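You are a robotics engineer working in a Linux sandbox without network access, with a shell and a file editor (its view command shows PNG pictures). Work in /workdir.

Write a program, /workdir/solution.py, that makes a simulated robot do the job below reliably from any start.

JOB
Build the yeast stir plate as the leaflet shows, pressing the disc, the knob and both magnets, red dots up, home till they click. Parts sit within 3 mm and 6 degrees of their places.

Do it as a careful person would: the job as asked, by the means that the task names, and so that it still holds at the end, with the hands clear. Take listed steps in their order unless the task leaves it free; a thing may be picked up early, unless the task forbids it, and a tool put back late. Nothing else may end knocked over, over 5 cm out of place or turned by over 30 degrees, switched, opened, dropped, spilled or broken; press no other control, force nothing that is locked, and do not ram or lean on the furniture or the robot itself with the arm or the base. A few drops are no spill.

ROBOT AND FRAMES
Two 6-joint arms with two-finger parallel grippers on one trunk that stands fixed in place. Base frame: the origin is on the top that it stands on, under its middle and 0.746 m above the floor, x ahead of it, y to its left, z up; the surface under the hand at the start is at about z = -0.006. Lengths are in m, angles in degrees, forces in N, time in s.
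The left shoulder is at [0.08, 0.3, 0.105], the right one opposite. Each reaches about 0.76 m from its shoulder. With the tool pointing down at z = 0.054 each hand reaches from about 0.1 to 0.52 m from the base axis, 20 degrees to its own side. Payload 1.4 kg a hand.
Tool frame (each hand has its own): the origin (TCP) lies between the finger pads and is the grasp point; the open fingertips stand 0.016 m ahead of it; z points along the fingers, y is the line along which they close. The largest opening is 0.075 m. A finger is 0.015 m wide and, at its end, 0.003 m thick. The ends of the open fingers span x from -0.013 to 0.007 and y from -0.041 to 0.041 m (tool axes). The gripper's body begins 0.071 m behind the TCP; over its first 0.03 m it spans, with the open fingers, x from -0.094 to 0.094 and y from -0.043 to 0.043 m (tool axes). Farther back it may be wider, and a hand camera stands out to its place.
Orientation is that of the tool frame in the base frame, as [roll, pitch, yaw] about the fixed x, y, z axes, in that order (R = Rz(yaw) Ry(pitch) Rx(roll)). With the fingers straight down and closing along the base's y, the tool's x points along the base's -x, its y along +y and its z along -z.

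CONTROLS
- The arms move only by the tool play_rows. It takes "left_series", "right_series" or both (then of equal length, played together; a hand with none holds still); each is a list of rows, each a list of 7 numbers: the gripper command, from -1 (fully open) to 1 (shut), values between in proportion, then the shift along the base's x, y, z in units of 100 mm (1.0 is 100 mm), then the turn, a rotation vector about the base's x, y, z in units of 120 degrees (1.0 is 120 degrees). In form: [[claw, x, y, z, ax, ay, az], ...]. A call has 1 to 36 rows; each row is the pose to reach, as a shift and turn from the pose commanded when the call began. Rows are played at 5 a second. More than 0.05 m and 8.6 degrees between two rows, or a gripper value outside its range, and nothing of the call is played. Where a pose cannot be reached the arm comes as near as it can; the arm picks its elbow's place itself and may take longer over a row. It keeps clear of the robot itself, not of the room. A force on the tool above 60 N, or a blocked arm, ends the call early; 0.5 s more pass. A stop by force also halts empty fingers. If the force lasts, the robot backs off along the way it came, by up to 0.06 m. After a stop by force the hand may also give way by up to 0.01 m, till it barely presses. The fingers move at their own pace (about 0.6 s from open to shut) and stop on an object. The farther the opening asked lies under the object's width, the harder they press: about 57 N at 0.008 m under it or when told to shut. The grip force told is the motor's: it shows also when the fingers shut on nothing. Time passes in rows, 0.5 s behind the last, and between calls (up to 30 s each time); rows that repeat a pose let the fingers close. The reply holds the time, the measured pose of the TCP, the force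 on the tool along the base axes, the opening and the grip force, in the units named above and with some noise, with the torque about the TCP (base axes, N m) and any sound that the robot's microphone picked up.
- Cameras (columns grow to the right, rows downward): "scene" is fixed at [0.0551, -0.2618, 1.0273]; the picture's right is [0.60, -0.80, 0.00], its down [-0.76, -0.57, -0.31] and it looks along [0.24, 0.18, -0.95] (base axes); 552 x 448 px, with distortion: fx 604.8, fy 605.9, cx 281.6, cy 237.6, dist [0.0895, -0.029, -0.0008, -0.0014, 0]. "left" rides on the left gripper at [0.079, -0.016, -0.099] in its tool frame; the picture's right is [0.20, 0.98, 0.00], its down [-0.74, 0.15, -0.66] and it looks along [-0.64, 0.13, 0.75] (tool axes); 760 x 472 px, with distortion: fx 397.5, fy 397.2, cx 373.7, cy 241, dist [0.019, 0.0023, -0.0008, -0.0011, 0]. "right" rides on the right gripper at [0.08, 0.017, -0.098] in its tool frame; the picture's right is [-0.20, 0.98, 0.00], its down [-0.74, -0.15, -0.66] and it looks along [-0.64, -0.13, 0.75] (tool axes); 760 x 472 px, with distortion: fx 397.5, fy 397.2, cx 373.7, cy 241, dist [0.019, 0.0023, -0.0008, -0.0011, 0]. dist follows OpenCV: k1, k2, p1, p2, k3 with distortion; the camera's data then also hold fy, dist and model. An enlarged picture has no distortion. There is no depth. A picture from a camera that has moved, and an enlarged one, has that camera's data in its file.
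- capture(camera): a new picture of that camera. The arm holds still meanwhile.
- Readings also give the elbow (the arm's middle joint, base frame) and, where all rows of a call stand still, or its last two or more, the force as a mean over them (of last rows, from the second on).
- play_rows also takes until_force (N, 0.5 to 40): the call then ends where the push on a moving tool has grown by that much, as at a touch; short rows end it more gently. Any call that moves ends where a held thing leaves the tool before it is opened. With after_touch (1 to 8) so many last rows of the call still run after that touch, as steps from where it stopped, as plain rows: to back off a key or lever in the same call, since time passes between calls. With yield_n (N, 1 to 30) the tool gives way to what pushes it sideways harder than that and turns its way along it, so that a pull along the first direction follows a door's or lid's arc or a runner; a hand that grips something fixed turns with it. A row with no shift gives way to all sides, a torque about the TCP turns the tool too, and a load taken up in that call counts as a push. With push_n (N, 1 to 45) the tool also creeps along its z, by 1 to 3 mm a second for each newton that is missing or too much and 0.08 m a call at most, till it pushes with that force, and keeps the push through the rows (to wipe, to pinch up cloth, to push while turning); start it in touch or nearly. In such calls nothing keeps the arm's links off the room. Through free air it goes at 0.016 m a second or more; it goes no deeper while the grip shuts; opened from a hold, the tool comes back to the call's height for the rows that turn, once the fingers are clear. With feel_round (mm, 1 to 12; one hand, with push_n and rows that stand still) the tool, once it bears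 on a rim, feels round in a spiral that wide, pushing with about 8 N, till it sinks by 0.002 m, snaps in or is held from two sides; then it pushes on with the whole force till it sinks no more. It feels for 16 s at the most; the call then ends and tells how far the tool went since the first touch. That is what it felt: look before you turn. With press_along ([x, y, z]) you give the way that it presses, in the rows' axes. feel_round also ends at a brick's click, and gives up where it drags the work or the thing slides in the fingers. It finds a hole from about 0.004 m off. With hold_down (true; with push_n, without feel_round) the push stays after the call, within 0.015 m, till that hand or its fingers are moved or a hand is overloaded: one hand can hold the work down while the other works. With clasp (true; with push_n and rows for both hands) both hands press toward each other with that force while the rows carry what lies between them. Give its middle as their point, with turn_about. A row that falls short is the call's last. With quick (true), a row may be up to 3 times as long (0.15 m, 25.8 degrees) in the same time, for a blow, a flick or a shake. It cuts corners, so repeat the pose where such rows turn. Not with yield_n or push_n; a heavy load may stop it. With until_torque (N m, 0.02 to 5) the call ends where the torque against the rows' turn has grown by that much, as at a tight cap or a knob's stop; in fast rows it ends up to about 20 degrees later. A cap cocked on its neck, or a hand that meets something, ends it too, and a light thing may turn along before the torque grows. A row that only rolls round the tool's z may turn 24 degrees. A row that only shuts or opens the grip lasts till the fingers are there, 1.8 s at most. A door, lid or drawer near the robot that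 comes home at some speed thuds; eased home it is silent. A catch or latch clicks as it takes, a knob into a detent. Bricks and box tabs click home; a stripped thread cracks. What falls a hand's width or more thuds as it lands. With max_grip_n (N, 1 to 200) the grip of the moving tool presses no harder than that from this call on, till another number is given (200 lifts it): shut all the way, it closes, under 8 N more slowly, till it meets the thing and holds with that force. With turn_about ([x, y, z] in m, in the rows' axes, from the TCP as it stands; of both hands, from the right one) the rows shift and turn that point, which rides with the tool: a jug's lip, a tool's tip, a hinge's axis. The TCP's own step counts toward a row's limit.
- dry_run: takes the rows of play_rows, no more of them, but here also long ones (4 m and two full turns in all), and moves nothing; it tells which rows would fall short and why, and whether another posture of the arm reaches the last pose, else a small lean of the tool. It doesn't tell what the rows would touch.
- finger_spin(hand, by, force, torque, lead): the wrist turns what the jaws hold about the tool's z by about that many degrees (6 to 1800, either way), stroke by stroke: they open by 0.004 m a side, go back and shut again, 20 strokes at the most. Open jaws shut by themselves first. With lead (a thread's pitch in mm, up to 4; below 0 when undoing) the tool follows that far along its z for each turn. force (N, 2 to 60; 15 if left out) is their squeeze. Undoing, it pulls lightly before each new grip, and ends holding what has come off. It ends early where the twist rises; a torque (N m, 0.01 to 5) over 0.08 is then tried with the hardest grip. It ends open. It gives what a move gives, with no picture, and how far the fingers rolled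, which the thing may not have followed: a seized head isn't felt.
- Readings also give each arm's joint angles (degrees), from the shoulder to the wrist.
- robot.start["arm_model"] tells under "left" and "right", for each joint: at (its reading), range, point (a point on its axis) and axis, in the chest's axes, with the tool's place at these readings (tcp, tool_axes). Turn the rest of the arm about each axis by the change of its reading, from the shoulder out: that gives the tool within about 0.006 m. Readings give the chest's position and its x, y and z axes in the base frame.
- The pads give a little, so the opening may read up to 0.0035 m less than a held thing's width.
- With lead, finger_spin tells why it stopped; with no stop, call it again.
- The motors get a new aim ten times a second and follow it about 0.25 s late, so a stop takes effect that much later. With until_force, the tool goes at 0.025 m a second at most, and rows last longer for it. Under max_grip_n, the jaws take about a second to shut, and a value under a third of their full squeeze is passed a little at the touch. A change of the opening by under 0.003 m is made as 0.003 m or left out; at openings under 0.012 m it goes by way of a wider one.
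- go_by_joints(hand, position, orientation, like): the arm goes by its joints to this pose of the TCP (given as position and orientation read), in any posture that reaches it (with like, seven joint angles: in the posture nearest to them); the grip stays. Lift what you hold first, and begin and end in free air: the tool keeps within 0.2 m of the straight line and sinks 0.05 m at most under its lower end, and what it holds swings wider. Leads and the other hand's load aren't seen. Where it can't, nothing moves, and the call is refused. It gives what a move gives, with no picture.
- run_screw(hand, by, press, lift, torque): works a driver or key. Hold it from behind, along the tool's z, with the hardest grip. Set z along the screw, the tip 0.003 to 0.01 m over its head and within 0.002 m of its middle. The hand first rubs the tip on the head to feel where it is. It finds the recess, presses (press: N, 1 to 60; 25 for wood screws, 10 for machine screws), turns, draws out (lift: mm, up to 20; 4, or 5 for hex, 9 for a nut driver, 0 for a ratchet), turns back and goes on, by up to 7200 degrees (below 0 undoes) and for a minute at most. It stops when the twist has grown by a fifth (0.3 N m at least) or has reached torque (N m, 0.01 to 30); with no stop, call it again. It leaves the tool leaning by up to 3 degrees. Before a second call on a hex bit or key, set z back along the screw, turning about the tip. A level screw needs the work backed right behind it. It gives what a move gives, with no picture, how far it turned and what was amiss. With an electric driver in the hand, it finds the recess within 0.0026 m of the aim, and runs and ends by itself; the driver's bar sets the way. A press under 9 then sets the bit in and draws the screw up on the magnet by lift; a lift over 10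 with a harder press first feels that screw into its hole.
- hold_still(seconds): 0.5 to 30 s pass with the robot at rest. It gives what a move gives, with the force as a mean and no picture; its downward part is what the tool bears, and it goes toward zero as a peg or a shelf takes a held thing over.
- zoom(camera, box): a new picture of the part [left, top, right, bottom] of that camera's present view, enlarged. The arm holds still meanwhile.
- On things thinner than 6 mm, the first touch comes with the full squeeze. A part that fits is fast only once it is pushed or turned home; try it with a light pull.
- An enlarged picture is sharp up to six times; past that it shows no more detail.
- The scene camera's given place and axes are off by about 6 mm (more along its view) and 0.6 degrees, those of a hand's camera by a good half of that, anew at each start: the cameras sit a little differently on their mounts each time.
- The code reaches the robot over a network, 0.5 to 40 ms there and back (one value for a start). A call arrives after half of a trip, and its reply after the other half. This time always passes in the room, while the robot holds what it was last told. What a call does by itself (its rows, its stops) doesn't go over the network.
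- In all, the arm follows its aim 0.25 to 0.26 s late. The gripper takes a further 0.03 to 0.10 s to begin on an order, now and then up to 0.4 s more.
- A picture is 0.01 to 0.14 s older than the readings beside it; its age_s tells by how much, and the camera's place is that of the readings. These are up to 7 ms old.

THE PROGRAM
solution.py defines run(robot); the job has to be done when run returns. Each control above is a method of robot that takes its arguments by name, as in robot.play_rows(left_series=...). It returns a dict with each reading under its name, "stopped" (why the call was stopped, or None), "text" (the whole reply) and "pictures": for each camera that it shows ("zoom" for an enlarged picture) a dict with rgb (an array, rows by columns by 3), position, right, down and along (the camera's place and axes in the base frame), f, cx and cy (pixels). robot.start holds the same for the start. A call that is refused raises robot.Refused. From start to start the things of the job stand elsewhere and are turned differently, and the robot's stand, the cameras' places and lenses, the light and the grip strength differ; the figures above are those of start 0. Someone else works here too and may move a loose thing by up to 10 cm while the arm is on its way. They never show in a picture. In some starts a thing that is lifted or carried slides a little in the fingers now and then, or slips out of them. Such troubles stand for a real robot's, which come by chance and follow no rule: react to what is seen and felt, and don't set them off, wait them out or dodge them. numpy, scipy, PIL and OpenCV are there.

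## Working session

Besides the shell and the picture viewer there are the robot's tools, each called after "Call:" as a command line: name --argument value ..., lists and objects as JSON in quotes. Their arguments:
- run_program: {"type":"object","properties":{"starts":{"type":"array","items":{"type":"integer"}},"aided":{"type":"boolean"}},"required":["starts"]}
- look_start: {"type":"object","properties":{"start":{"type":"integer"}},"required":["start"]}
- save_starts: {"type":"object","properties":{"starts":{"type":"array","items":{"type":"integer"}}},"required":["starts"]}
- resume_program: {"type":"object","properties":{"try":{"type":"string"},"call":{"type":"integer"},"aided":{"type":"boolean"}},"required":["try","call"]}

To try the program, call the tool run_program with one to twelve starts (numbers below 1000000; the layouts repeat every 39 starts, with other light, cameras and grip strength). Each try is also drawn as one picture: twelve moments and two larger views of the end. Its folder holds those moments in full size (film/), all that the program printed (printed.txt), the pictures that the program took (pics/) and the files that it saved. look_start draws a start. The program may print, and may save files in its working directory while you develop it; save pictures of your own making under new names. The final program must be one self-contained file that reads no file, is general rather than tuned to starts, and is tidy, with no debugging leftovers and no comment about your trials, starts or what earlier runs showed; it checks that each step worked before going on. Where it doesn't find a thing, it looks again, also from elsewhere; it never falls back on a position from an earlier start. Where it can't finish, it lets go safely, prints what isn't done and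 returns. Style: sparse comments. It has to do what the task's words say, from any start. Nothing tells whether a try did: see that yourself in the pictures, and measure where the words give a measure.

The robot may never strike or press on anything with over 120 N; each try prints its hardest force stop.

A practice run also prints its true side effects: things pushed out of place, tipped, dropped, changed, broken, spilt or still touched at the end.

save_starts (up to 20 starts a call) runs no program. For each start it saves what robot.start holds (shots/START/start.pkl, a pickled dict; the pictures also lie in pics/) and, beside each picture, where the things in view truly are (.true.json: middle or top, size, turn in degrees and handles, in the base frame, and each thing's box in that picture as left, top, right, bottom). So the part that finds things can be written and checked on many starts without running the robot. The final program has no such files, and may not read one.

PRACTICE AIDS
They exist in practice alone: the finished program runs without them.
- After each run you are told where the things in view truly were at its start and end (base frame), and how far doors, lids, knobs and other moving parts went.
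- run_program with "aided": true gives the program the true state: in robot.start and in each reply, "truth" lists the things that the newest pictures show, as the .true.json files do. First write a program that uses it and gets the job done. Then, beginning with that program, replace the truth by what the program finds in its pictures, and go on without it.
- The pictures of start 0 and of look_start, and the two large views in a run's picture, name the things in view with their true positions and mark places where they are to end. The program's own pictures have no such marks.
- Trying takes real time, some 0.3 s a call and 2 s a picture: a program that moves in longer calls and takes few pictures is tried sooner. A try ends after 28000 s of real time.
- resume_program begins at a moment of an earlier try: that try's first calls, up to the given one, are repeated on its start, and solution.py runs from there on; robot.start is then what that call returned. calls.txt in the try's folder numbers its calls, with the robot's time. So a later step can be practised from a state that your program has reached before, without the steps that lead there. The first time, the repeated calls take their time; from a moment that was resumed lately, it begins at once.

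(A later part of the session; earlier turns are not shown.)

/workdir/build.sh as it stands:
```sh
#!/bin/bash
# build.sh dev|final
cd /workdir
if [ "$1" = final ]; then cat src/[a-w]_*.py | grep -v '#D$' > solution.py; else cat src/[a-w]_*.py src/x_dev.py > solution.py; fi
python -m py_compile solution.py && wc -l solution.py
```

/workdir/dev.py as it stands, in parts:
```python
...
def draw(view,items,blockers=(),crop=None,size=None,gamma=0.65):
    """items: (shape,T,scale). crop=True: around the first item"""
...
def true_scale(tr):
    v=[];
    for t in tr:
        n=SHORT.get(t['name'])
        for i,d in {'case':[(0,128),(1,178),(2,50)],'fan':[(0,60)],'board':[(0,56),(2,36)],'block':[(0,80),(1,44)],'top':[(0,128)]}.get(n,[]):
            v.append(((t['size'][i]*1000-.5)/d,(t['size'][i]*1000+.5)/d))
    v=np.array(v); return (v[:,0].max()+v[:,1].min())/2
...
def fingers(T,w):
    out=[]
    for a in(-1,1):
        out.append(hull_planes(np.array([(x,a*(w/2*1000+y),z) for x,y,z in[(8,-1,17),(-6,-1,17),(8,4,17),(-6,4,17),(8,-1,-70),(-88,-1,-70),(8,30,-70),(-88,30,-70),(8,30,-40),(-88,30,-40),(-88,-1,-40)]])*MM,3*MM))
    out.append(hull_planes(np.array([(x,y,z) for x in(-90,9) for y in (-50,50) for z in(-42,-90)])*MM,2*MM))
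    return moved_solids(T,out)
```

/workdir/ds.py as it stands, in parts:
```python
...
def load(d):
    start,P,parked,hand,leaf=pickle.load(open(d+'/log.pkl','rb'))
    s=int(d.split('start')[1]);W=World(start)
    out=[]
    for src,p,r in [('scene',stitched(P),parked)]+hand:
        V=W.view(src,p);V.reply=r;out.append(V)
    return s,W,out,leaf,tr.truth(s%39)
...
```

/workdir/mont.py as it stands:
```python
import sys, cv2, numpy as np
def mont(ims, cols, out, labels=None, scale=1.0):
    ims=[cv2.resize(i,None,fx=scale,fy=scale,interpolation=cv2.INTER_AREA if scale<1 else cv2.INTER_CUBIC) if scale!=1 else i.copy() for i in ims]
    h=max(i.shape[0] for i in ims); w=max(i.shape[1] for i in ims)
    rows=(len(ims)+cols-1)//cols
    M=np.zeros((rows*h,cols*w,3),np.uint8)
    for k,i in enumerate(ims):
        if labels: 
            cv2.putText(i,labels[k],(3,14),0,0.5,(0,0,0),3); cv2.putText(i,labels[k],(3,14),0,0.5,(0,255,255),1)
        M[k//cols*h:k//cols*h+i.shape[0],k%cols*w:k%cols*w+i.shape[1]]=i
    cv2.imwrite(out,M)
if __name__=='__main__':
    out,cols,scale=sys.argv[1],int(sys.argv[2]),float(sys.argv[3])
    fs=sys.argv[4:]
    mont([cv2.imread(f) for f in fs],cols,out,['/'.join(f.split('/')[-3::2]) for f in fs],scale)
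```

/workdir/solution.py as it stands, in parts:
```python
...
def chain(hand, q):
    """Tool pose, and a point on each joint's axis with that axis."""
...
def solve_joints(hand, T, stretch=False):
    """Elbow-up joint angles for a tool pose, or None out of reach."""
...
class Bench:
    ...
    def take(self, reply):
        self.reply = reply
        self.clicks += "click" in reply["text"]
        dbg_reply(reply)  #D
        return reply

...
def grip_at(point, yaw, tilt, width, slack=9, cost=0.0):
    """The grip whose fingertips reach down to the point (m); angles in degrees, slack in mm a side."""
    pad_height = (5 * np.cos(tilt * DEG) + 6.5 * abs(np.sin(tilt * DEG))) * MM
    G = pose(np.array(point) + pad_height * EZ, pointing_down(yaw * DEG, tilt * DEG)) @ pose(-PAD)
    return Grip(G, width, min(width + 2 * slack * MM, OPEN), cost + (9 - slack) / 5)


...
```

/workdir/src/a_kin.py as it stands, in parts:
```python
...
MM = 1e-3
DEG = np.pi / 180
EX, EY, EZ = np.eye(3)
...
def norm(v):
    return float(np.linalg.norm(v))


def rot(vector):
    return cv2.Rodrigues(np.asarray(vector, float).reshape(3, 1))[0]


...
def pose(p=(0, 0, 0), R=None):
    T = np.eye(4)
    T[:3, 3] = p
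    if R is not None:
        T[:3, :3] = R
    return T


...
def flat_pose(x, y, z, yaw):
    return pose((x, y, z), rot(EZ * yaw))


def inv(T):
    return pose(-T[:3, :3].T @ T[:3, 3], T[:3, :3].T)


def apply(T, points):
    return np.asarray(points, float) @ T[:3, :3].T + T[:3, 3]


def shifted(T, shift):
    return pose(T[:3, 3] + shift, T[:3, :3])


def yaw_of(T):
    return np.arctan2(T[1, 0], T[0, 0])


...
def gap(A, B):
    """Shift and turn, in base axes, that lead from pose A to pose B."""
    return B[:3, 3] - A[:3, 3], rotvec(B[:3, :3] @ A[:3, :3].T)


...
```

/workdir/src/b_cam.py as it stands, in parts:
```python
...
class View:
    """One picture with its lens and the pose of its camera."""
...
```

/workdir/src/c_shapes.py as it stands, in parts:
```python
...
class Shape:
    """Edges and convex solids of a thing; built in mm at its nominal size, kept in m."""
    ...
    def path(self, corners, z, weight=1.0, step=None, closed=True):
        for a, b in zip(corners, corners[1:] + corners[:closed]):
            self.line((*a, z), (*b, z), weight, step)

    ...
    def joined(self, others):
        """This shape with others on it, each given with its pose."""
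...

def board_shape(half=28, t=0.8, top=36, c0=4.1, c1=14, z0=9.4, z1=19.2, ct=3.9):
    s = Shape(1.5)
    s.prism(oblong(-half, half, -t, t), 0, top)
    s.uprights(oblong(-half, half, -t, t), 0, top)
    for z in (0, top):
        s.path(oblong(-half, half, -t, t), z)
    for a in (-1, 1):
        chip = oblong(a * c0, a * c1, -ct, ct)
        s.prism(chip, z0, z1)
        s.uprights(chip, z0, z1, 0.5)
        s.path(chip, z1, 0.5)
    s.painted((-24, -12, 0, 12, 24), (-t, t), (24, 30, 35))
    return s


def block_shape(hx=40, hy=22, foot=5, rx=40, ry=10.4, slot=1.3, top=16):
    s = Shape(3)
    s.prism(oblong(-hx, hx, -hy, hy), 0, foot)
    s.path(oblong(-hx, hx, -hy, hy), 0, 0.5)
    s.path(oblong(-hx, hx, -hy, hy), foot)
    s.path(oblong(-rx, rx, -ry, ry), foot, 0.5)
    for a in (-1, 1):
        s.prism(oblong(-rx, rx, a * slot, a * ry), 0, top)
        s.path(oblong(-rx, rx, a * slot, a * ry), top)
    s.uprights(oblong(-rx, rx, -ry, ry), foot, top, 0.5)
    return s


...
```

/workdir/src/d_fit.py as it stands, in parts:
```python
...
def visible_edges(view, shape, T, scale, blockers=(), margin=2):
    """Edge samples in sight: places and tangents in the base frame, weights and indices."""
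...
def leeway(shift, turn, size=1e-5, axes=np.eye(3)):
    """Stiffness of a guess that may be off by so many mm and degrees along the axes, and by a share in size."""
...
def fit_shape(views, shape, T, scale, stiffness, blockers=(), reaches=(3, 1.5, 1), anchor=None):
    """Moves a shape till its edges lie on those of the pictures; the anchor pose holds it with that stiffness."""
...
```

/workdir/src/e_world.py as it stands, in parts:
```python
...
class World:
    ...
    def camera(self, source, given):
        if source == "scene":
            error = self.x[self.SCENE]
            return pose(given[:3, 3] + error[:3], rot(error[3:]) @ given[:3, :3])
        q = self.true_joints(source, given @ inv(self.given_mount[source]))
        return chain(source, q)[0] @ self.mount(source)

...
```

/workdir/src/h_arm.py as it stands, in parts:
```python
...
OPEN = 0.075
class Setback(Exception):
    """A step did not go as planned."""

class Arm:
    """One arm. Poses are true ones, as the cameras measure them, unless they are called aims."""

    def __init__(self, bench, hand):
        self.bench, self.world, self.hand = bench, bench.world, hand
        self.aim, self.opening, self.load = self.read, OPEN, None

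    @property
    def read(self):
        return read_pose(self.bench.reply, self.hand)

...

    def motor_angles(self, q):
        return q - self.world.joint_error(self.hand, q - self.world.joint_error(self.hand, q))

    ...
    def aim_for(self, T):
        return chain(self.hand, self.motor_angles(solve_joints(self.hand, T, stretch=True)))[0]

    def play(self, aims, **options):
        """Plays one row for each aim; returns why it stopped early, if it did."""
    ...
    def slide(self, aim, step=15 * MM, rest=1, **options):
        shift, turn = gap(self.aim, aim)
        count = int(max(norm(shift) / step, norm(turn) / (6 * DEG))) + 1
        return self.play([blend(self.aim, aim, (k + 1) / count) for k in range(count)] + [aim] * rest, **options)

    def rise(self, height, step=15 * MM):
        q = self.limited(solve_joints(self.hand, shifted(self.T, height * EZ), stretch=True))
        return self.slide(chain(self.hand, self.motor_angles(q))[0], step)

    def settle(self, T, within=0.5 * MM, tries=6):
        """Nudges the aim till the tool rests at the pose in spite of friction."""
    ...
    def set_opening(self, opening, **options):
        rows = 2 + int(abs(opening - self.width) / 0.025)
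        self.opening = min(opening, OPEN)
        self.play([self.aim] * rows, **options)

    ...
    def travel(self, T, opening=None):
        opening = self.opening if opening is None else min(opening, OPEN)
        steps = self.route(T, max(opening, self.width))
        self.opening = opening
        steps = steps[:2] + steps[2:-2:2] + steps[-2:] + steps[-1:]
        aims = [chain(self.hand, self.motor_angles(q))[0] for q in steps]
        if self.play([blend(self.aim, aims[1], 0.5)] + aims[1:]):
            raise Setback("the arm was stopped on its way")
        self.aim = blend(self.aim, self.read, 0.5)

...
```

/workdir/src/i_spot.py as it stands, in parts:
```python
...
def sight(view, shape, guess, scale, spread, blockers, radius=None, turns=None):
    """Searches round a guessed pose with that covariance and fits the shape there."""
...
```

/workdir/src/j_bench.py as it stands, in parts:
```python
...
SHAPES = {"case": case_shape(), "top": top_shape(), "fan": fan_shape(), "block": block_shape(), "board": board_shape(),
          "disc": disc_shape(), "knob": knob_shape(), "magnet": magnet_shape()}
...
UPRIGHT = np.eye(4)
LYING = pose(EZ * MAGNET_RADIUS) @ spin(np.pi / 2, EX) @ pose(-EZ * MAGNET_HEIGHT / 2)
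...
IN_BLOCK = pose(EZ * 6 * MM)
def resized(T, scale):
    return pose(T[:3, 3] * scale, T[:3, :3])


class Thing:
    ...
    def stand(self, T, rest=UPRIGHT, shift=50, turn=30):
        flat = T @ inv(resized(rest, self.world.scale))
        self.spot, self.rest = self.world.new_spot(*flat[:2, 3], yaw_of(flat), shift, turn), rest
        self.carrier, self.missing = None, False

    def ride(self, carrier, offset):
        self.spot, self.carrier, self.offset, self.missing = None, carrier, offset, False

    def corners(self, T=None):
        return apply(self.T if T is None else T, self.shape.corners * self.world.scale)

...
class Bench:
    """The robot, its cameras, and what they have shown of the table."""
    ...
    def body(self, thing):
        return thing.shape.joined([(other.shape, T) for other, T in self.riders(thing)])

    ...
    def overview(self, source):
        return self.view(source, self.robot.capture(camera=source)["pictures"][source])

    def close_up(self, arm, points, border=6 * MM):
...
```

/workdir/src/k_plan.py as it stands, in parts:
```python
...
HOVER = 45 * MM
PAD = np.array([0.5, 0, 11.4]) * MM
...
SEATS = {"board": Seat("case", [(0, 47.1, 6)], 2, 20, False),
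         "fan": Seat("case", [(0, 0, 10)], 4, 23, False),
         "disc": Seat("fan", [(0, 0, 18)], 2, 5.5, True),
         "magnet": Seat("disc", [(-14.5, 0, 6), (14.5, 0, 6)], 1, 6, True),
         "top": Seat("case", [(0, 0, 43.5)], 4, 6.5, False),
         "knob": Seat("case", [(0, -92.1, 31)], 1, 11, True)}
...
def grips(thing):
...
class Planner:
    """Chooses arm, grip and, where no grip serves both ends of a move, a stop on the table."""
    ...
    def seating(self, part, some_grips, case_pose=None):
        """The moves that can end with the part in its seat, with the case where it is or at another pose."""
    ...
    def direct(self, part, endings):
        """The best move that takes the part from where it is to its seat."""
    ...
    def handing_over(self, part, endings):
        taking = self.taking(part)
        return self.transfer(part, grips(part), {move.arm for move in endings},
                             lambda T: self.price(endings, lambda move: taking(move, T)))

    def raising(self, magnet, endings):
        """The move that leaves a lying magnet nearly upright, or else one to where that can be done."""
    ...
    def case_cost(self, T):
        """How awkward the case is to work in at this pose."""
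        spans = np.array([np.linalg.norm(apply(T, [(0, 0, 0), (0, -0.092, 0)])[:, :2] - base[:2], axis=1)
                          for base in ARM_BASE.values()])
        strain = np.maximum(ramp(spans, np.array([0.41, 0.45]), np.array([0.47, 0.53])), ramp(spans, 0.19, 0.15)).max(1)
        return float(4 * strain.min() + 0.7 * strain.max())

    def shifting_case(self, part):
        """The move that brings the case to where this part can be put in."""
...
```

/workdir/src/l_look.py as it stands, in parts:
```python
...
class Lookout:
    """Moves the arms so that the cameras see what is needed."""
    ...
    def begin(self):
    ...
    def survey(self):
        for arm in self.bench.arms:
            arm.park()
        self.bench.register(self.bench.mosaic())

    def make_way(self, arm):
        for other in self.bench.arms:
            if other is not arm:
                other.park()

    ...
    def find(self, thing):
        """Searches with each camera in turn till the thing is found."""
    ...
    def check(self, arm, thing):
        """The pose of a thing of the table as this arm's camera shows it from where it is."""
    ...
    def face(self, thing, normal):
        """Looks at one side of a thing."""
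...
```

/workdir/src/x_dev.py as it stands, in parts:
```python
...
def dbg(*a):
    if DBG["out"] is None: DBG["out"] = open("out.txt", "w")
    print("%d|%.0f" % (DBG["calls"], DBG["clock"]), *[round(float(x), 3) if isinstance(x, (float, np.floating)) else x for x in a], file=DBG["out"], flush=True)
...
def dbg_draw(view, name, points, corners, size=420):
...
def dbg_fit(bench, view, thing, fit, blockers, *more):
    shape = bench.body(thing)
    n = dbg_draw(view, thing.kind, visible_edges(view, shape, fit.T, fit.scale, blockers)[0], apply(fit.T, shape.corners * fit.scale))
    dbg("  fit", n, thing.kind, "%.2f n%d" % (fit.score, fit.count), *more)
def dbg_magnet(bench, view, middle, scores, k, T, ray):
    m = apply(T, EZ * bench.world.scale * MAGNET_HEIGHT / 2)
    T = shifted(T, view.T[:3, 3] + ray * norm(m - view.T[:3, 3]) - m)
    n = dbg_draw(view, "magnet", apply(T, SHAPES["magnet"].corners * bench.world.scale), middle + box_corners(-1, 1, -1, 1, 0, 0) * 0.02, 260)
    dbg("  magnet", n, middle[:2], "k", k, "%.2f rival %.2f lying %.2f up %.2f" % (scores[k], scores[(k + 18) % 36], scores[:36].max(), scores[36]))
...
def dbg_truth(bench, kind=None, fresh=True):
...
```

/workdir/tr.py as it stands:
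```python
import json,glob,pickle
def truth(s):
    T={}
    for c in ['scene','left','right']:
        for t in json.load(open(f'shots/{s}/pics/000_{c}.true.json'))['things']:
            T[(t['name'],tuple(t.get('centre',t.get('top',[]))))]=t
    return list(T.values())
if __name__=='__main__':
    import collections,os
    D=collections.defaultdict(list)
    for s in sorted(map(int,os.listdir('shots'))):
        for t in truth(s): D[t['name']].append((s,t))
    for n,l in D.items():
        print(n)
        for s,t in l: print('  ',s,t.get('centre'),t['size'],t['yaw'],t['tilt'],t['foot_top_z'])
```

```bash
cd /workdir && export OMP_NUM_THREADS=1 && cat > tmp/q3.py <<'E'
import sys; sys.path.insert(0,'/workdir')
from dev import *
import json
sh=SHAPES['block'].joined([(SHAPES['board'],IN_BLOCK)]);ims=[]
import tr
sc=true_scale(tr.truth(3))
for n in ('050','053'):
    f=f'runs/014_start3/pics/{n}_zoom.json'
    j=json.load(open(f));j['rgb']=cv2.imread(f[:-4]+'png')[...,::-1];V=View(j)
    T=flat_pose(0.32,0.152,-0.003,-53*DEG)
    F=sight(V,sh,T,sc,np.linalg.inv(leeway(8,3))[:6,:6],[])
    print(F.score,F.count,sc)
    ims.append(draw(V,[(sh,F.T,sc)],crop=1.0,size=900))
mont(ims,2,'tmp/m.jpg')
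E
python tmp/q3.py
```

```text
0.7288637210273872 212.82820653999707 1.0425517907303372
0.7343397328554773 204.88078546667816 1.0425517907303372
```

View /workdir/tmp/m.jpg

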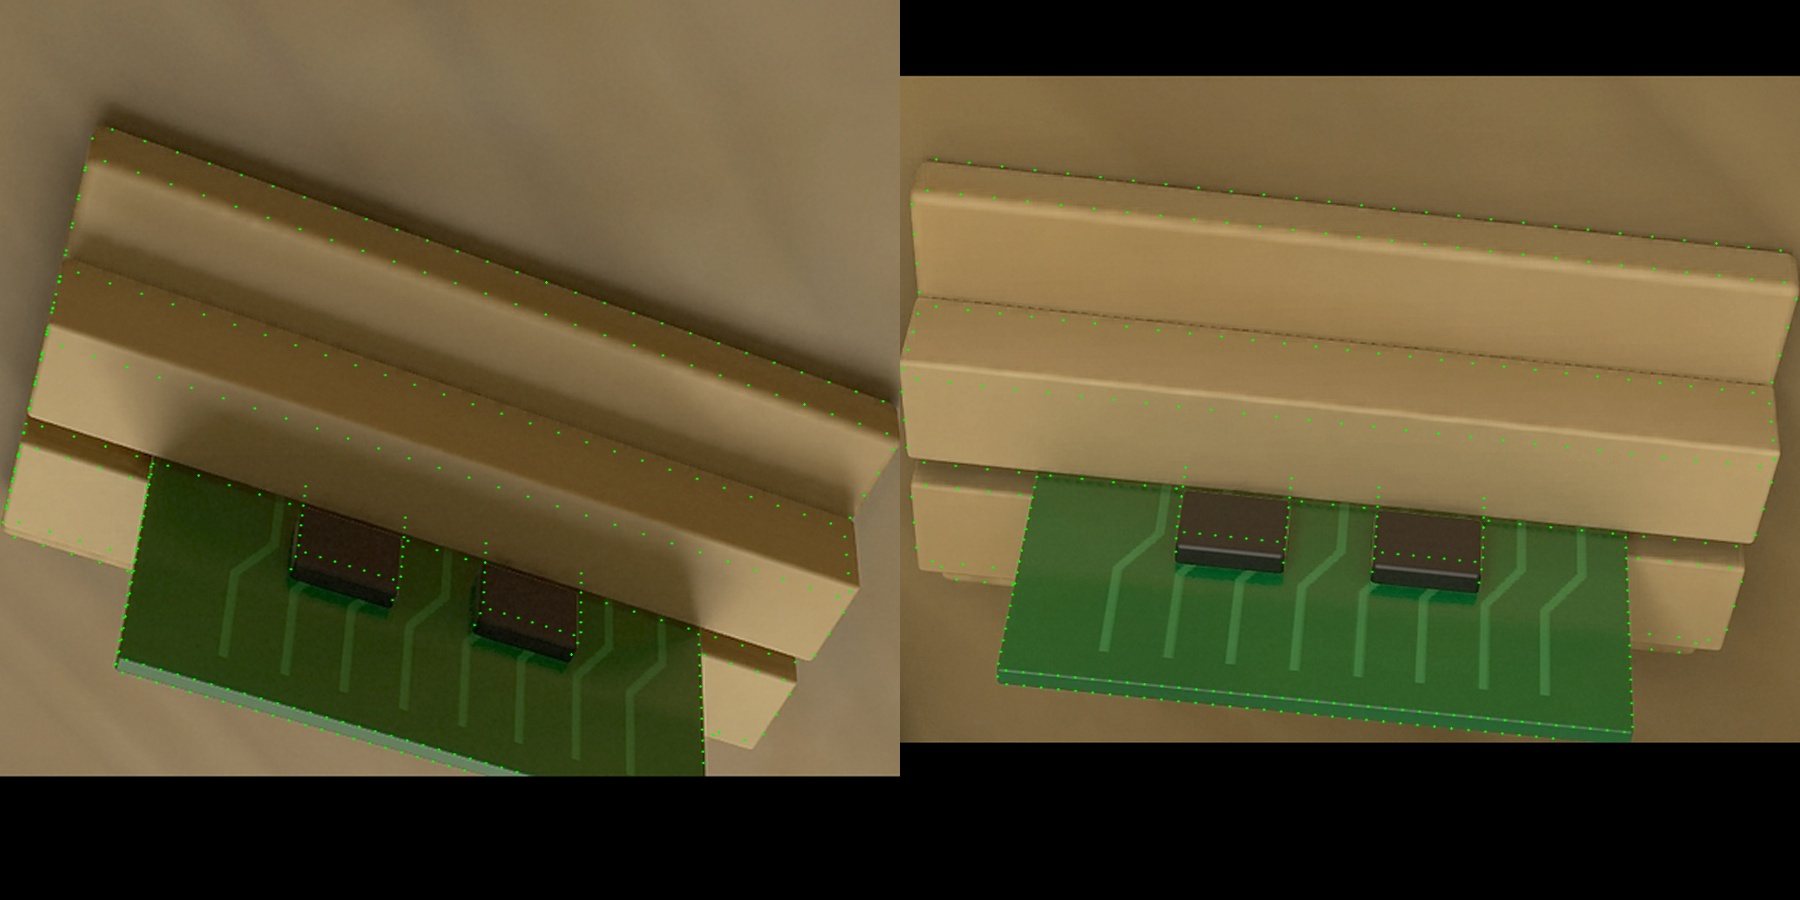

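```bash
cd /workdir && export OMP_NUM_THREADS=1 && sed -i 's/foot=5, rx=40, ry=10.4, slot=1.3/foot=5.8, rx=40, ry=11.7, slot=1.4/; s/z0=9.4, z1=19.2, ct=3.9/z0=9.4, z1=19, ct=2.4/' src/c_shapes.py && python tmp/q3.py
cat > src/m_job.py <<'E'


# ---------------------------------------------------------------- handling

class Handler:
    """Takes things, sets them down and puts them in, guided by the hand's camera."""

    def __init__(self, bench, plan, lookout):
        self.bench, self.world, self.plan, self.lookout = bench, bench.world, plan, lookout

    def level(self, thing, T):
        """The pose of a thing of the table with the place and heading of T."""
        flat = T @ inv(resized(thing.rest, self.world.scale))
        return flat_pose(*flat[:3, 3], yaw_of(flat)) @ resized(thing.rest, self.world.scale)

    def pick(self, thing, move):
        arm, grip, root, rest = move.arm, move.grip, thing.root, thing.rest
        planned = target = thing.T @ grip.G
        self.lookout.make_way(arm)
        arm.travel(shifted(target, HOVER * EZ), grip.wide + 12 * MM)
        for height in (18 * MM, 0):
            seen = self.level(root, self.lookout.check(arm, root))
            target = seen @ inv(root.T) @ thing.T @ grip.G
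            shift, turn = gap(planned, target)
            dbg("  pick", thing.kind, shift / MM, turn / DEG)  #D
            if thing.rest is not rest or norm(shift) > 12 * MM or norm(turn) > 20 * DEG:
                raise Replan
            if height:
                arm.set_opening(grip.wide)
            arm.slide(arm.aim_for(shifted(target, (height + 2 * MM) * EZ)), 8 * MM)
        arm.settle(target, 0.6 * MM)
        held = inv(arm.T) @ target @ inv(grip.G)
        arm.set_opening(0)
        dbg("  width", arm.width / MM, grip.width / MM, gap(arm.T, target)[0] / MM)  #D
        if not arm.grips(grip.width):
            arm.set_opening(grip.wide)
            raise Setback(f"the {thing.kind} is not in the fingers")
        shift, turn = gap(pose(PAD), held @ grip.G @ pose(PAD))
        thing.ride(arm, pose(PAD + shift * [1, 0, 1], rot(turn * EY)) @ pose(-PAD) @ inv(grip.G))
        arm.load, arm.grip = thing, grip
        arm.rise(20 * MM, 5 * MM)
        arm.rise(HOVER - 20 * MM)
        arm.check_load()

    def watch_load(self, arm, view):
        """Measures how the held thing sits in the fingers."""
        thing, tool = arm.load, arm.T
        about_pad = inv(tool @ pose(PAD)) @ thing.T
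        shape = Shape(1).joined([(self.bench.body(thing), pose(about_pad[:3, :3].T @ about_pad[:3, 3] / self.world.scale))])
        guess = pose(apply(tool, PAD), thing.T[:3, :3])
        axes = np.column_stack([np.cross(tool[:3, 1], EZ), tool[:3, 1], EZ])
        stiffness = leeway(np.array([0.8, 0.7, 1.0]), np.array([0.7, 2.5, 2.0]), axes=axes)
        blockers = self.bench.blockers(view, thing)
        fits = [fit_shape([view], shape, shifted(guess, -drop * MM * EZ), self.world.scale, stiffness, blockers, (2.5, 1.2, 0.7))
                for drop in (0, 3, 6)]
        fit = max(fits, key=lambda f: f.score + 0.1 * (f is fits[0]))
        dbg_held(view, thing, shape, fit, guess, axes, blockers)  #D
        if fit.score > 0.5:
            thing.offset = inv(tool) @ fit.T @ inv(guess) @ thing.T
        return fit.score > 0.5

    def release(self, arm, opening):
        arm.load = None
        arm.set_opening(opening)
        arm.rise(15 * MM, 6 * MM)
        arm.rise(HOVER - 15 * MM)

    def put_down(self, arm, T, rest):
        thing = arm.load
        arm.travel(shifted(T @ inv(thing.offset), 30 * MM * EZ))
        self.watch_load(arm, self.bench.close_up(arm, thing.corners()))
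        target = T @ inv(thing.offset)
        arm.slide(arm.aim_for(shifted(target, 5 * MM * EZ)), 8 * MM)
        arm.settle(shifted(target, 3 * MM * EZ), MM)
        arm.slide(shifted(arm.aim, -5.5 * MM * EZ), 2 * MM)
        dbg("  put", gap(target, arm.T)[0] / MM, arm.force)  #D
        arm.check_load()
        thing.stand(thing.T if rest is thing.rest else pose(thing.T[:3, 3]), rest, 3, 5)
        self.release(arm, arm.grip.width + 18 * MM)
        self.lookout.check(arm, thing)

    def line_up(self, arm, seat, case_pose, height):
        """Brings the held part that high over its seat; returns the tool pose that seats it."""
        bench, part = self.bench, arm.load
        for _ in range(4):
            target = case_pose @ seat @ inv(part.offset)
            if norm(gap(arm.T, shifted(target, height * EZ))[0]) > 5 * MM:
                arm.slide(arm.aim_for(shifted(target, (height + 2 * MM) * EZ)), 8 * MM)
            arm.settle(shifted(target, height * EZ), 0.3 * MM)
            arm.check_load()
            view = bench.close_up(arm, np.vstack([part.corners(), part.corners(case_pose @ seat)]),
                                  (60 if part.kind == "top" else 20) * MM)
            self.watch_load(arm, view)
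            blockers = bench.blockers(view, bench.case)
            fit = fit_shape([view], bench.body(bench.case), case_pose, self.world.scale,
                            leeway(np.array([1, 1, 0.5]), 0.3), blockers, (2.5, 1.2, 0.7))
            dbg_fit(bench, view, bench.case, fit, blockers, gap(case_pose @ seat, fit.T @ seat)[0] / MM)  #D
            if fit.score > 0.45:
                case_pose = fit.T
            shift, turn = gap(part.T, case_pose @ seat)
            dbg("  line", shift / MM, turn / DEG)  #D
            dbg_truth(bench, part.kind, False)  #D
            if norm(shift[:2]) < 0.45 * MM and norm(turn) < 1.2 * DEG:
                break
        return case_pose @ seat @ inv(part.offset)

    def insert(self, arm, goal):
        bench, part = self.bench, arm.load
        parent, kind = self.plan.parent(part), SEATS[part.kind]
        seat, entry = inv(bench.case.T) @ parent.T @ resized(goal, self.world.scale), kind.entry * MM * self.world.scale
        arm.travel(shifted(bench.case.T @ seat @ inv(part.offset), (entry + 30 * MM) * EZ))
        self.watch_load(arm, bench.close_up(arm, part.corners()))
        case_pose = bench.case.T if part.kind == "top" else self.lookout.check(arm, bench.case)
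        target = self.line_up(arm, seat, case_pose, entry + 3 * MM)
        for k in range(int((entry + 9 * MM) / (3 * MM))):
            arm.slide(shifted(arm.aim, -3 * MM * EZ), 1.6 * MM)
            dbg("  down", gap(target, arm.T)[0] / MM, arm.force)  #D
        bench.overview(arm.hand); dbg_truth(bench, part.kind, False)  #D
        if kind.clicks:
            n = bench.clicks
            for push in (12, 20, 30, 40, 45):
                arm.play([arm.aim] * 8, push_n=push, press_along=[0, 0, -1])
                dbg("  push", push, gap(target, arm.T)[0] / MM, arm.force)  #D
                if bench.clicks > n: break
        part.ride(parent, goal)
        self.release(arm, arm.grip.width + 5 * MM)
        self.lookout.check(arm, bench.case); dbg_truth(bench, None, False)  #D


class Job:
    def __init__(self, robot):
        self.bench = Bench(robot)
        self.world, self.plan, self.lookout = self.bench.world, Planner(self.bench), Lookout(self.bench)
        self.handler = Handler(self.bench, self.plan, self.lookout)

    def carry(self, thing, move, rest):
        if not move:
            raise Setback(f"no grip reaches the {thing.kind}")
        dbg("CARRY", thing.kind, move.arm.hand, move.cost, move.goal[:3, 3])  #D
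        self.handler.pick(thing, move)
        self.handler.put_down(move.arm, move.goal, rest)

    def advance(self, part):
        """Takes one step toward having the part in its seat."""
        plan, case = self.plan, self.bench.case
        self.lookout.find(case)
        self.lookout.find(part)
        standing = copy.copy(part)
        standing.rest = UPRIGHT
        move, endings = plan.direct(standing, plan.seating(part, grips(standing)))
        if not endings or part.kind == "board" and (not move or plan.case_cost(case.T) > 2):
            self.carry(case, plan.shifting_case(part), UPRIGHT)
        elif part.rest is LYING:
            if not part.dot_seen:
                self.lookout.face(part, part.T[:3, 2])
            self.carry(part, *plan.raising(part, endings))
        elif move:
            dbg("FIT", part.kind, move.arm.hand, move.cost, np.arcsin(move.grip.G[2, 0]) / DEG)  #D
            self.handler.pick(part, move)
            self.handler.insert(move.arm, move.goal)
            part.fitted = True
        else:
            self.carry(part, plan.handing_over(part, endings), UPRIGHT)

    def work(self):
        bench = self.bench
        self.lookout.begin()
        for part in (bench.board, bench.fan, bench.disc, *bench.magnets, bench.top, bench.knob):
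            for _ in range(8):
                try:
                    self.advance(part)
                except Replan:
                    dbg("REPLAN")  #D
                if part.fitted:
                    break
        self.lookout.survey()
        dbg_truth(bench)  #D


def run(robot):
    Job(robot).work()
E
python - <<'E'
p='src/h_arm.py';s=open(p).read()
s=s.replace('''class Arm:
''','''class Replan(Setback):
    """Things stand otherwise than the plan took them to."""


class Arm:
''')
s=s.replace("self.aim, self.opening, self.load = self.read, OPEN, None","self.aim, self.opening, self.load, self.grip = self.read, OPEN, None, None")
s=s.replace('''    def motor_angles(self''','''    def grips(self, width):
        return max(width - 5 * MM, 0.2 * MM) < self.width < width + 3 * MM

    def check_load(self):
        if not self.grips(self.grip.width):
            raise Setback(f"the {self.load.kind} has slipped")

    def motor_angles(self''')
open(p,'w').write(s)
p='src/x_dev.py';s=open(p).read()
s=s.replace("def dbg_magnet(",'''def dbg_held(view, thing, shape, fit, guess, axes, blockers):
    n = dbg_draw(view, "held", visible_edges(view, shape, fit.T, fit.scale, blockers)[0], apply(fit.T, shape.corners * fit.scale))
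    d, w = gap(guess, fit.T)
    dbg("  held", n, thing.kind, "%.2f n%d" % (fit.score, fit.count), d @ axes / MM, w @ axes / DEG)
def dbg_magnet(''')
open(p,'w').write(s)
E
./build.sh dev
```

```text
0.8850392865009256 254.00627522576562 1.0425517907303372
0.8960482822172987 244.62118104532254 1.0425517907303372
2164 solution.py
```

Call:
run_program --starts '[0]' --aided true

```text
start 0: the program crashed; ended at 248 s after 201 calls; force stops 0; side effects: sp fan is still touched; sp disc is still touched; sp board is still touched; picture: runs/015_start0/film.png
truly, at the start (base frame, m): stir plate case middle [0.297, -0.174, 0.019], turned -79.0 degrees; speed board middle [0.218, 0.037, 0.018], turned -109.0 degrees; fan middle [0.259, -0.06, 0.006], turned -34.0 degrees; stir plate top middle [0.401, -0.325, 0.004], turned -22.0 degrees; magnet disc middle [0.35, 0.171, 0.0], turned 162.0 degrees; magnet middle [0.419, -0.136, 0.0], turned 3.0 degrees; magnet middle [0.368, -0.002, 0.0], turned -71.0 degrees; speed knob middle [0.372, -0.46, 0.004], turned 28.0 degrees; leaflet middle [0.576, -0.078, 0.118], turned -86.0 degrees; dried wort tub middle [0.578, 0.565, 0.064], turned -83.0 degrees; slotted block middle [0.218, 0.037, 0.002], turned -109.0 degrees
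truly, at the end (base frame, m): stir plate case middle [0.292, 0.402, 0.019], turned 10.0 degrees; speed board middle [0.28, 0.472, 0.018], turned -170.0 degrees; fan middle [0.287, 0.426, 0.015], turned -79.0 degrees; stir plate top middle [0.401, -0.325, 0.004], turned -22.0 degrees; magnet disc middle [0.287, 0.426, 0.027], turned -153.0 degrees; magnet middle [0.559, 0.176, 0.0], turned -144.0 degrees; magnet middle [0.31, 0.139, 0.0], turned -68.0 degrees; speed knob middle [0.372, -0.46, 0.004], turned 28.0 degrees; leaflet middle [0.628, -0.067, 0.118], turned -92.0 degrees; slotted block middle [0.218, 0.037, 0.002], turned -109.0 degrees
Traceback (most recent call last):
  File "solution.py", line 2161, in run
    try: _run(Spy(robot))
         ~~~~^^^^^^^^^^^^
  File "solution.py", line 2086, in run
    Job(robot).work()
    ~~~~~~~~~~~~~~~^^
  File "solution.py", line 2076, in work
    self.advance(part)
    ~~~~~~~~~~~~^^^^^^
  File "solution.py", line 2061, in advance
    self.carry(part, *plan.raising(part, endings))
    ~~~~~~~~~~^^^^^^^^^^^^^^^^^^^^^^^^^^^^^^^^^^^^
  File "solution.py", line 2045, in carry
    self.handler.pick(thing, move)
    ~~~~~~~~~~~~~~~~~^^^^^^^^^^^^^
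  File "solution.py", line 1927, in pick
    seen = self.level(root, self.lookout.check(arm, root))
                            ~~~~~~~~~~~~~~~~~~^^^^^^^^^^^
  File "solution.py", line 1896, in check
    raise Setback(f"the {thing.kind} is not where it was")
<run_path>.Setback: the magnet is not where it was
```

```bash
cd /workdir && sed -n '/FIT\|CARRY/,$p' runs/015_start0/out.txt | cut -c1-250
```

```text
36|69 FIT board right 2.011 0.0
38|74   fit f039 block 0.81 n281 0.53
38|74   pick board [-2.56 -0.09  1.61] [0.   0.   0.09]
41|77   fit f040 block 0.83 n273 0.512
41|77   pick board [-2.7   0.5   1.64] [0.  0.  0.1]
49|84   width 0.7 1.549 [-0.13 -0.32 -1.26]
53|92   held f041 board 0.89 n94 [-0.43  0.21  0.03] [0.13 0.02 0.13]
54|92   fit f042 case 0.76 n338 1.0
61|98   held f043 board 0.86 n91 [-0.12  0.1   0.11] [ 0.03  0.03 -0.1 ]
61|98   fit f044 case 0.75 n189 [-0.48  1.24  0.05]
61|98   line [ -0.5    1.06 -22.29] [-0.29  0.36  0.19]
61|98   TRUTH board(1.4,47.3 z28.9 yaw-180 tilt0)
63|98   held f045 board 0.85 n89 [ 0.18 -0.12  0.36] [-0.05 -0.04  0.06]
63|98   fit f046 case 0.74 n199 [-0.08  0.02  0.28]
63|98   line [ -0.15   0.53 -22.77] [ 0.35 -0.02  0.2 ]
63|98   TRUTH board(0.4,47.5 z28.9 yaw-180 tilt0)
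70|103   held f047 board 0.85 n89 [-0.23  0.26 -0.  ] [-0.05 -0.22 -0.04]
70|103   fit f048 case 0.77 n194 [ 0.35 -0.58 -0.33]
70|103   line [  0.12  -0.51 -22.49] [ 0.38  0.09 -0.31]
70|103   TRUTH board(-0.8,46.6 z28.9 yaw-180 tilt0)
77|107   held f049 board 0.85 n89 [-0.08 -0.15  0.15] [-0.03  0.22 -0.01]
77|107   fit f050 case 0.77 n205 [-0.    0.11 -0.04]
77|107   line [ -0.36   0.18 -22.91] [ 0.07 -0.04  0.31]
77|107   TRUTH board(0.4,47.5 z28.9 yaw-180 tilt0)
78|108   down [ 0.36  0.38 20.47] [ 0.3  0.  -0.7]
79|110   down [ 0.74  0.37 18.99] [0.4 0.  0.9]
80|111   down [ 0.7  -0.46 15.07] [ 0.1 -0.4  0.6]
81|112   down [ 0.88 -0.36 12.95] [0.  0.9 0.3]
82|113   down [0.44 0.25 9.68] [ 1.9 -0.3  2. ]
83|114   down [0.31 0.34 6.78] [ 0.5 -0.3  0.2]
84|115   down [0.48 0.43 3.78] [1.2 0.2 0.1]
85|116   down [0.15 0.53 1.22] [-0.5 -0.2  0.3]
86|117   down [0.55 0.22 0.91] [0.1 0.3 3.5]
87|117   TRUTH board(0.4,47.5 z6.2 yaw-180 tilt0)
91|121   fit f051 case 0.72 n389 1.0
91|121   TRUTH board(0.4,47.4 z6.2 yaw-180 tilt0) magnet(-14.5,106.0 z0.0 yaw82 tilt90)
91|121 FIT fan right 1.002 0.0
93|129   fit f052 fan 0.95 n257 0.983
93|129   pick fan [-1.27  0.81  1.75] [0.   0.   0.26]
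96|132   fit f053 fan 0.96 n260 0.993
96|132   pick fan [-1.92  1.22  2.36] [0.  0.  0.3]
99|135   width 57.1 58.162 [-0.09  0.17  1.19]
103|144   held f054 fan 0.95 n227 [-0.09  0.23  0.98] [ 0.05 -0.51 -0.07]
104|144   fit f055 case 0.85 n133 1.0
112|150   held f056 fan 0.92 n219 [-0.03 -0.19  0.26] [-0.02 -0.05 -0.06]
112|150   fit f057 case 0.84 n195 [-0.1  -0.08  0.17]
112|150   line [  0.52   0.53 -24.6 ] [0.18 0.01 0.33]
112|150   TRUTH fan(0.7,0.1 z35.1 yaw-90 tilt0)
115|152   held f058 fan 0.90 n214 [0.11 0.29 0.07] [ 0.01 -0.    0.01]
115|152   fit f059 case 0.84 n196 [-0.31  0.58  0.01]
115|152   line [ -0.5    0.33 -25.7 ] [ 0.03  0.16 -0.  ]
115|152   TRUTH fan(-0.3,0.3 z36.1 yaw-90 tilt0)
122|156   held f060 fan 0.92 n218 [ 0.26 -0.34  0.23] [0.06 0.   0.  ]
122|156   fit f061 case 0.84 n194 [ 0.22 -0.24  0.24]
122|156   line [  0.18   0.41 -25.06] [0.1  0.   0.02]
122|156   TRUTH fan(-0.3,0.3 z36.1 yaw-90 tilt0)
123|157   down [ 0.82 -0.3  24.57] [-4.4 -1.7 -0.8]
124|158   down [ 1.1  -0.32 21.27] [-0.6  0.1  0.7]
125|160   down [ 1.18 -0.12 19.27] [-1.   1.4  0.2]
126|161   down [ 1.06 -0.44 15.67] [0.1 1.5 1.1]
127|162   down [ 0.85 -0.24 13.9 ] [-0.7 -0.3  1.1]
128|163   down [ 0.93 -0.35 10.37] [ 0.1  1.5 -0.2]
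129|164   down [ 0.1  -0.36  6.08] [ 0.1  0.4 -0.1]
130|165   down [ 0.69 -0.06  4.9 ] [-1.   0.4  1.2]
131|166   down [ 0.86 -0.28  0.88] [-1.   0.   0.6]
132|167   down [ 1.06 -0.17  0.4 ] [2.  1.5 3.1]
133|167   TRUTH fan(-0.3,0.3 z10.3 yaw-90 tilt0)
137|171   fit f062 case 0.77 n469 0.905
137|171   TRUTH board(0.4,47.5 z6.2 yaw-180 tilt0) fan(-0.3,0.3 z10.3 yaw-90 tilt0) magnet(-14.5,106.1 z0.0 yaw82 tilt90)
137|171 FIT disc left 2.085 -24.0
140|179   fit f063 disc 0.99 n176 1.0
140|179   pick disc [ 1.76 -1.16 -0.17] [-0.   -0.   -0.18]
143|182   fit f064 disc 0.99 n176 1.0
143|182   pick disc [ 2.08 -1.18 -0.55] [-0.   -0.   -0.19]
148|187   width 45.2 46.489 [ 0.34 -0.29  0.34]
152|194   held f065 disc 0.98 n152 [-0.28  0.2  -0.  ] [-0.03  0.29  0.09]
153|194   fit f066 case 0.67 n445 1.0
161|200   held f067 disc 0.96 n148 [-0.27 -0.17  0.05] [ 0.01 -0.08  0.06]
161|200   fit f068 case 0.70 n299 [ 1.51 -0.12  0.56]
161|200   line [ 1.37  0.53 -9.32] [ 0.37  0.07 -0.14]
161|200   TRUTH disc(0.5,-0.9 z37.2 yaw-180 tilt1)
168|205   held f069 disc 0.97 n151 [ 0.07  0.07 -0.27] [-0.    0.3  -0.04]
168|205   fit f070 case 0.71 n263 [ 1.    0.79 -0.43]
168|205   line [ 1.24  0.31 -5.44] [-0.45 -0.09  0.23]
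168|205   TRUTH disc(0.5,-0.9 z33.0 yaw-180 tilt0)
175|209   held f071 disc 0.96 n149 [-0.02  0.01  0.29] [-0.06 -0.06 -0.02]
175|209   fit f072 case 0.71 n296 [-0.46 -0.41 -0.19]
175|209   line [ -1.58  -0.27 -10.49] [ 0.17  0.11 -0.18]
175|209   TRUTH disc(1.1,2.1 z38.2 yaw-180 tilt1)
182|214   held f073 disc 0.97 n148 [0.12 0.22 0.06] [0.01 0.01 0.1 ]
182|214   fit f074 case 0.71 n277 [-1.38 -0.85  0.3 ]
182|214   line [-0.67  0.09 -7.59] [ 0.19 -0.04  0.02]
182|214   TRUTH disc(0.9,1.1 z35.1 yaw-180 tilt1)
183|216   down [0.81 0.78 1.93] [-6.3  8.5 -1.9]
184|217   down [2.12 0.9  1.74] [ 2.4 -3.7  2. ]
185|218   TEXT ['heard: snap']
185|218   down [0.81 0.58 1.32] [ 6.  -8.8  4.8]
186|219   down [1.42 0.89 0.62] [ 1.2 -1.2  3. ]
187|219   TRUTH disc(-0.1,1.3 z28.9 yaw-180 tilt0)
188|221   push 12 [ 1.12  0.68 -0.62] [ 1.9 -1.8  9.7]
189|223   push 20 [ 1.03  0.6  -1.92] [-1.3  2.1 15.8]
190|225   push 30 [ 0.72  0.43 -3.73] [-6.6 11.4 22.7]
191|227   push 40 [  0.62  -0.46 -12.77] [-6.6 14.3 32.3]
192|229   push 45 [  0.33   0.04 -16.13] [-10.1  19.4  40.1]
196|233   fit f075 case 0.60 n307 1.0
196|233   TRUTH board(0.4,47.4 z6.2 yaw-180 tilt0) fan(0.9,1.1 z10.3 yaw-90 tilt0) disc(0.9,1.1 z28.9 yaw-179 tilt0) magnet(-14.5,106.0 z0.0 yaw82 tilt90)
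196|233 transfer magnet 8 25 0.66
196|233 CARRY magnet right 2.627 [ 0.25 -0.35 -0.  ]
199|248   magnet f076 [ 0.43 -0.13] k 0 0.00 rival 0.00 lying 0.00 up 0.00
200|248   magnet f077 [ 0.43 -0.13] k 0 0.00 rival 0.00 lying 0.00 up 0.00
201|248 register right
201|248   fit f078 block 0.93 n129 0.0
201|248   state s=0.969 z=-8.8 case(16,-574,-89) top(11,1,-0) fan(45,-594,0) block(11,2,-0) board(97,-631,91) disc(45,-594,74) knob(10,0,0) magnet?(121,-272,70) magnet(69,-140,-3)
201|248 Traceback (most recent call last):
  File "solution.py", line 2161, in run
    try: _run(Spy(robot))
         ~~~~^^^^^^^^^^^^
  File "solution.py", line 2086, in run
    Job(robot).work()
    ~~~~~~~~~~~~~~~^^
  File "solution.py", line 2076, in work
    self.advance(part)
    ~~~~~~~~~~~~^^^^^^
  File "solution.py", line 2061, in advance
    self.carry(part, *plan.raising(part, endings))
    ~~~~~~~~~~^^^^^^^^^^^^^^^^^^^^^^^^^^^^^^^^^^^^
  File "solution.py", line 2045, in carry
    self.handler.pick(thing, move)
    ~~~~~~~~~~~~~~~~~^^^^^^^^^^^^^
  File "solution.py", line 1927, in pick
    seen = self.level(root, self.lookout.check(arm, root))
                            ~~~~~~~~~~~~~~~~~~^^^^^^^^^^^
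  File "solution.py", line 1896, in check
    raise Setback(f"the {thing.kind} is not where it was")
<run_path>.Setback: the magnet is not where it was
```

View /workdir/runs/015_start0/film.png

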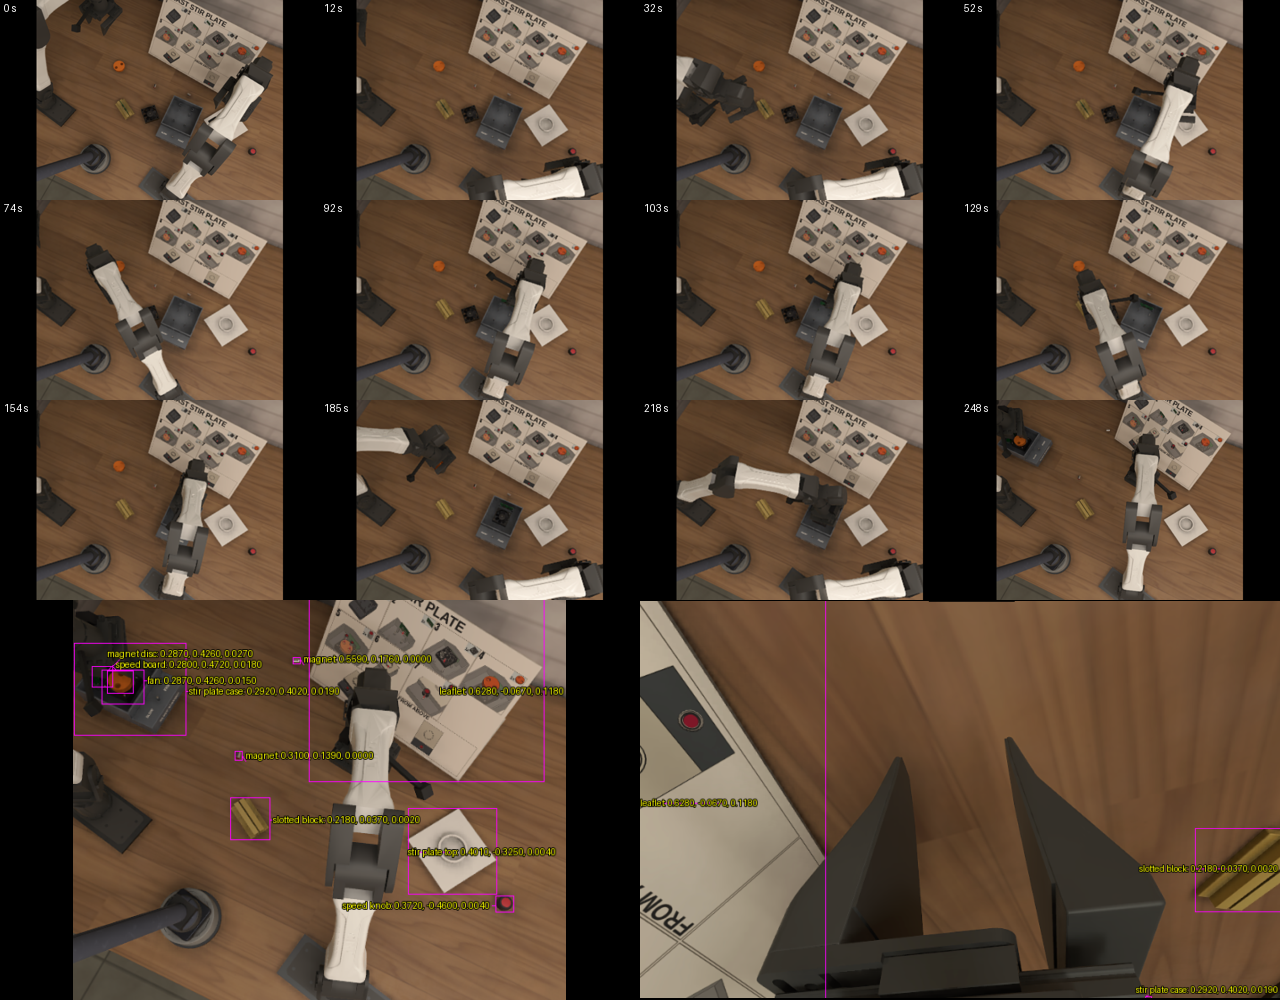

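```bash
cd /workdir && tail -16 runs/015_start0/calls.txt | cut -c1-200; P=$(ls runs/015_start0/pics/*.png | tail -6 | head -3); python mont.py tmp/m.jpg 3 0.8 $P
```

```text
186 218.8 s play_rows
187 218.8 s capture
188 220.9 s play_rows
189 223.1 s play_rows
190 225.2 s play_rows
191 227.3 s play_rows
192 229.4 s play_rows
193 230.3 s play_rows
194 231.8 s play_rows
195 232.9 s play_rows
196 232.9 s zoom
197 242.5 s play_rows
198 247.5 s play_rows
199 247.5 s zoom
200 247.8 s zoom
201 248.2 s capture
```

View /workdir/tmp/m.jpg

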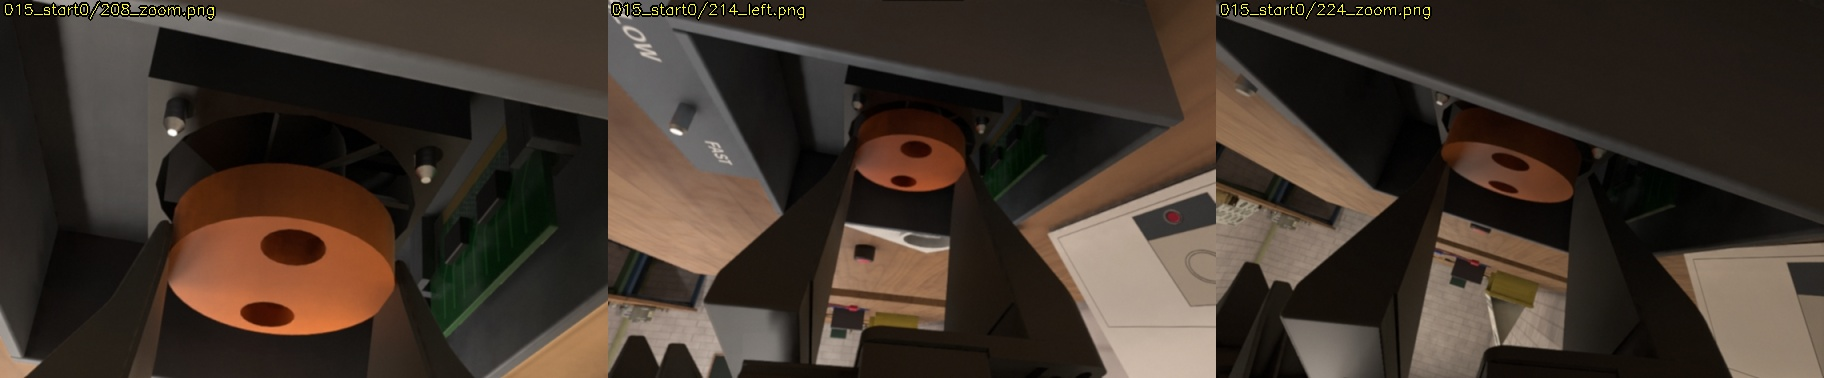

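```bash
cd /workdir && cp src/m_job.py tmp/m_job_v1.py && cat > tmp/exp_run.py <<'E'
def run(robot):
    job = Job(robot);B=job.bench;L=job.lookout
    L.begin();a=B.arms[0];L.make_way(a);LOG=[];rng=np.random.default_rng(0)
    def log(tag): LOG.append((tag,a.aim.copy(),a.read,a.force,np.array(B.reply['left_torque']),B.reply['left_joint angles']))
    for p,tilt in (((0.3,0.36),0),((0.52,0.42),20)):
        yaw=np.arctan2(p[1]-0.3,p[0]-0.06)
        T=grip_at((*p,B.world.table+0.03),yaw/DEG,tilt,0).G
        a.travel(T,0);log('new')
        q0=solve_joints('left',a.aim)
        for k in range(45):
            q=q0+rng.uniform(-1,1,6)*np.radians([0.9,0.9,0.9,2,2,2])*(1 if k<25 else 0.5)
            a.slide(chain('left',q)[0],rest=k%2);log('free%d'%(k%2))
        a.slide(chain('left',q0)[0])
        base=a.aim
        for d in (20,30,35,40,45,50,60,70,60,50,40,30,20,0):
            a.slide(shifted(base,-d*MM*EZ),4*MM);log('press')
        a.slide(shifted(base,-28*MM*EZ),4*MM);log('pre')
        keep=a.aim
        a.play([a.aim]*8,push_n=20,press_along=[0,0,-1]);dbg('push',gap(keep,a.read),a.force,B.reply['text'][-200:])
        B.take(robot.hold_still(seconds=1));dbg('after',gap(keep,a.read)[0]/MM,a.force)
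        a.aim=keep;a.slide(shifted(keep,50*MM*EZ));dbg('up50',gap(keep,a.read)[0]/MM,a.force)
        a.aim=a.read
    pickle.dump(LOG,open('log.pkl','wb'))
E
cat > exp.sh <<'E'
#!/bin/bash
cat src/[a-w]_*.py ${1:-tmp/exp_run.py} src/x_dev.py > solution.py; python -m py_compile solution.py
E
chmod +x exp.sh; sed -i 's/^        self.aim = blend(self.aim, self.read, 0.5)$/        pass/' src/h_arm.py; ./exp.sh
```

```text
(no output)
```

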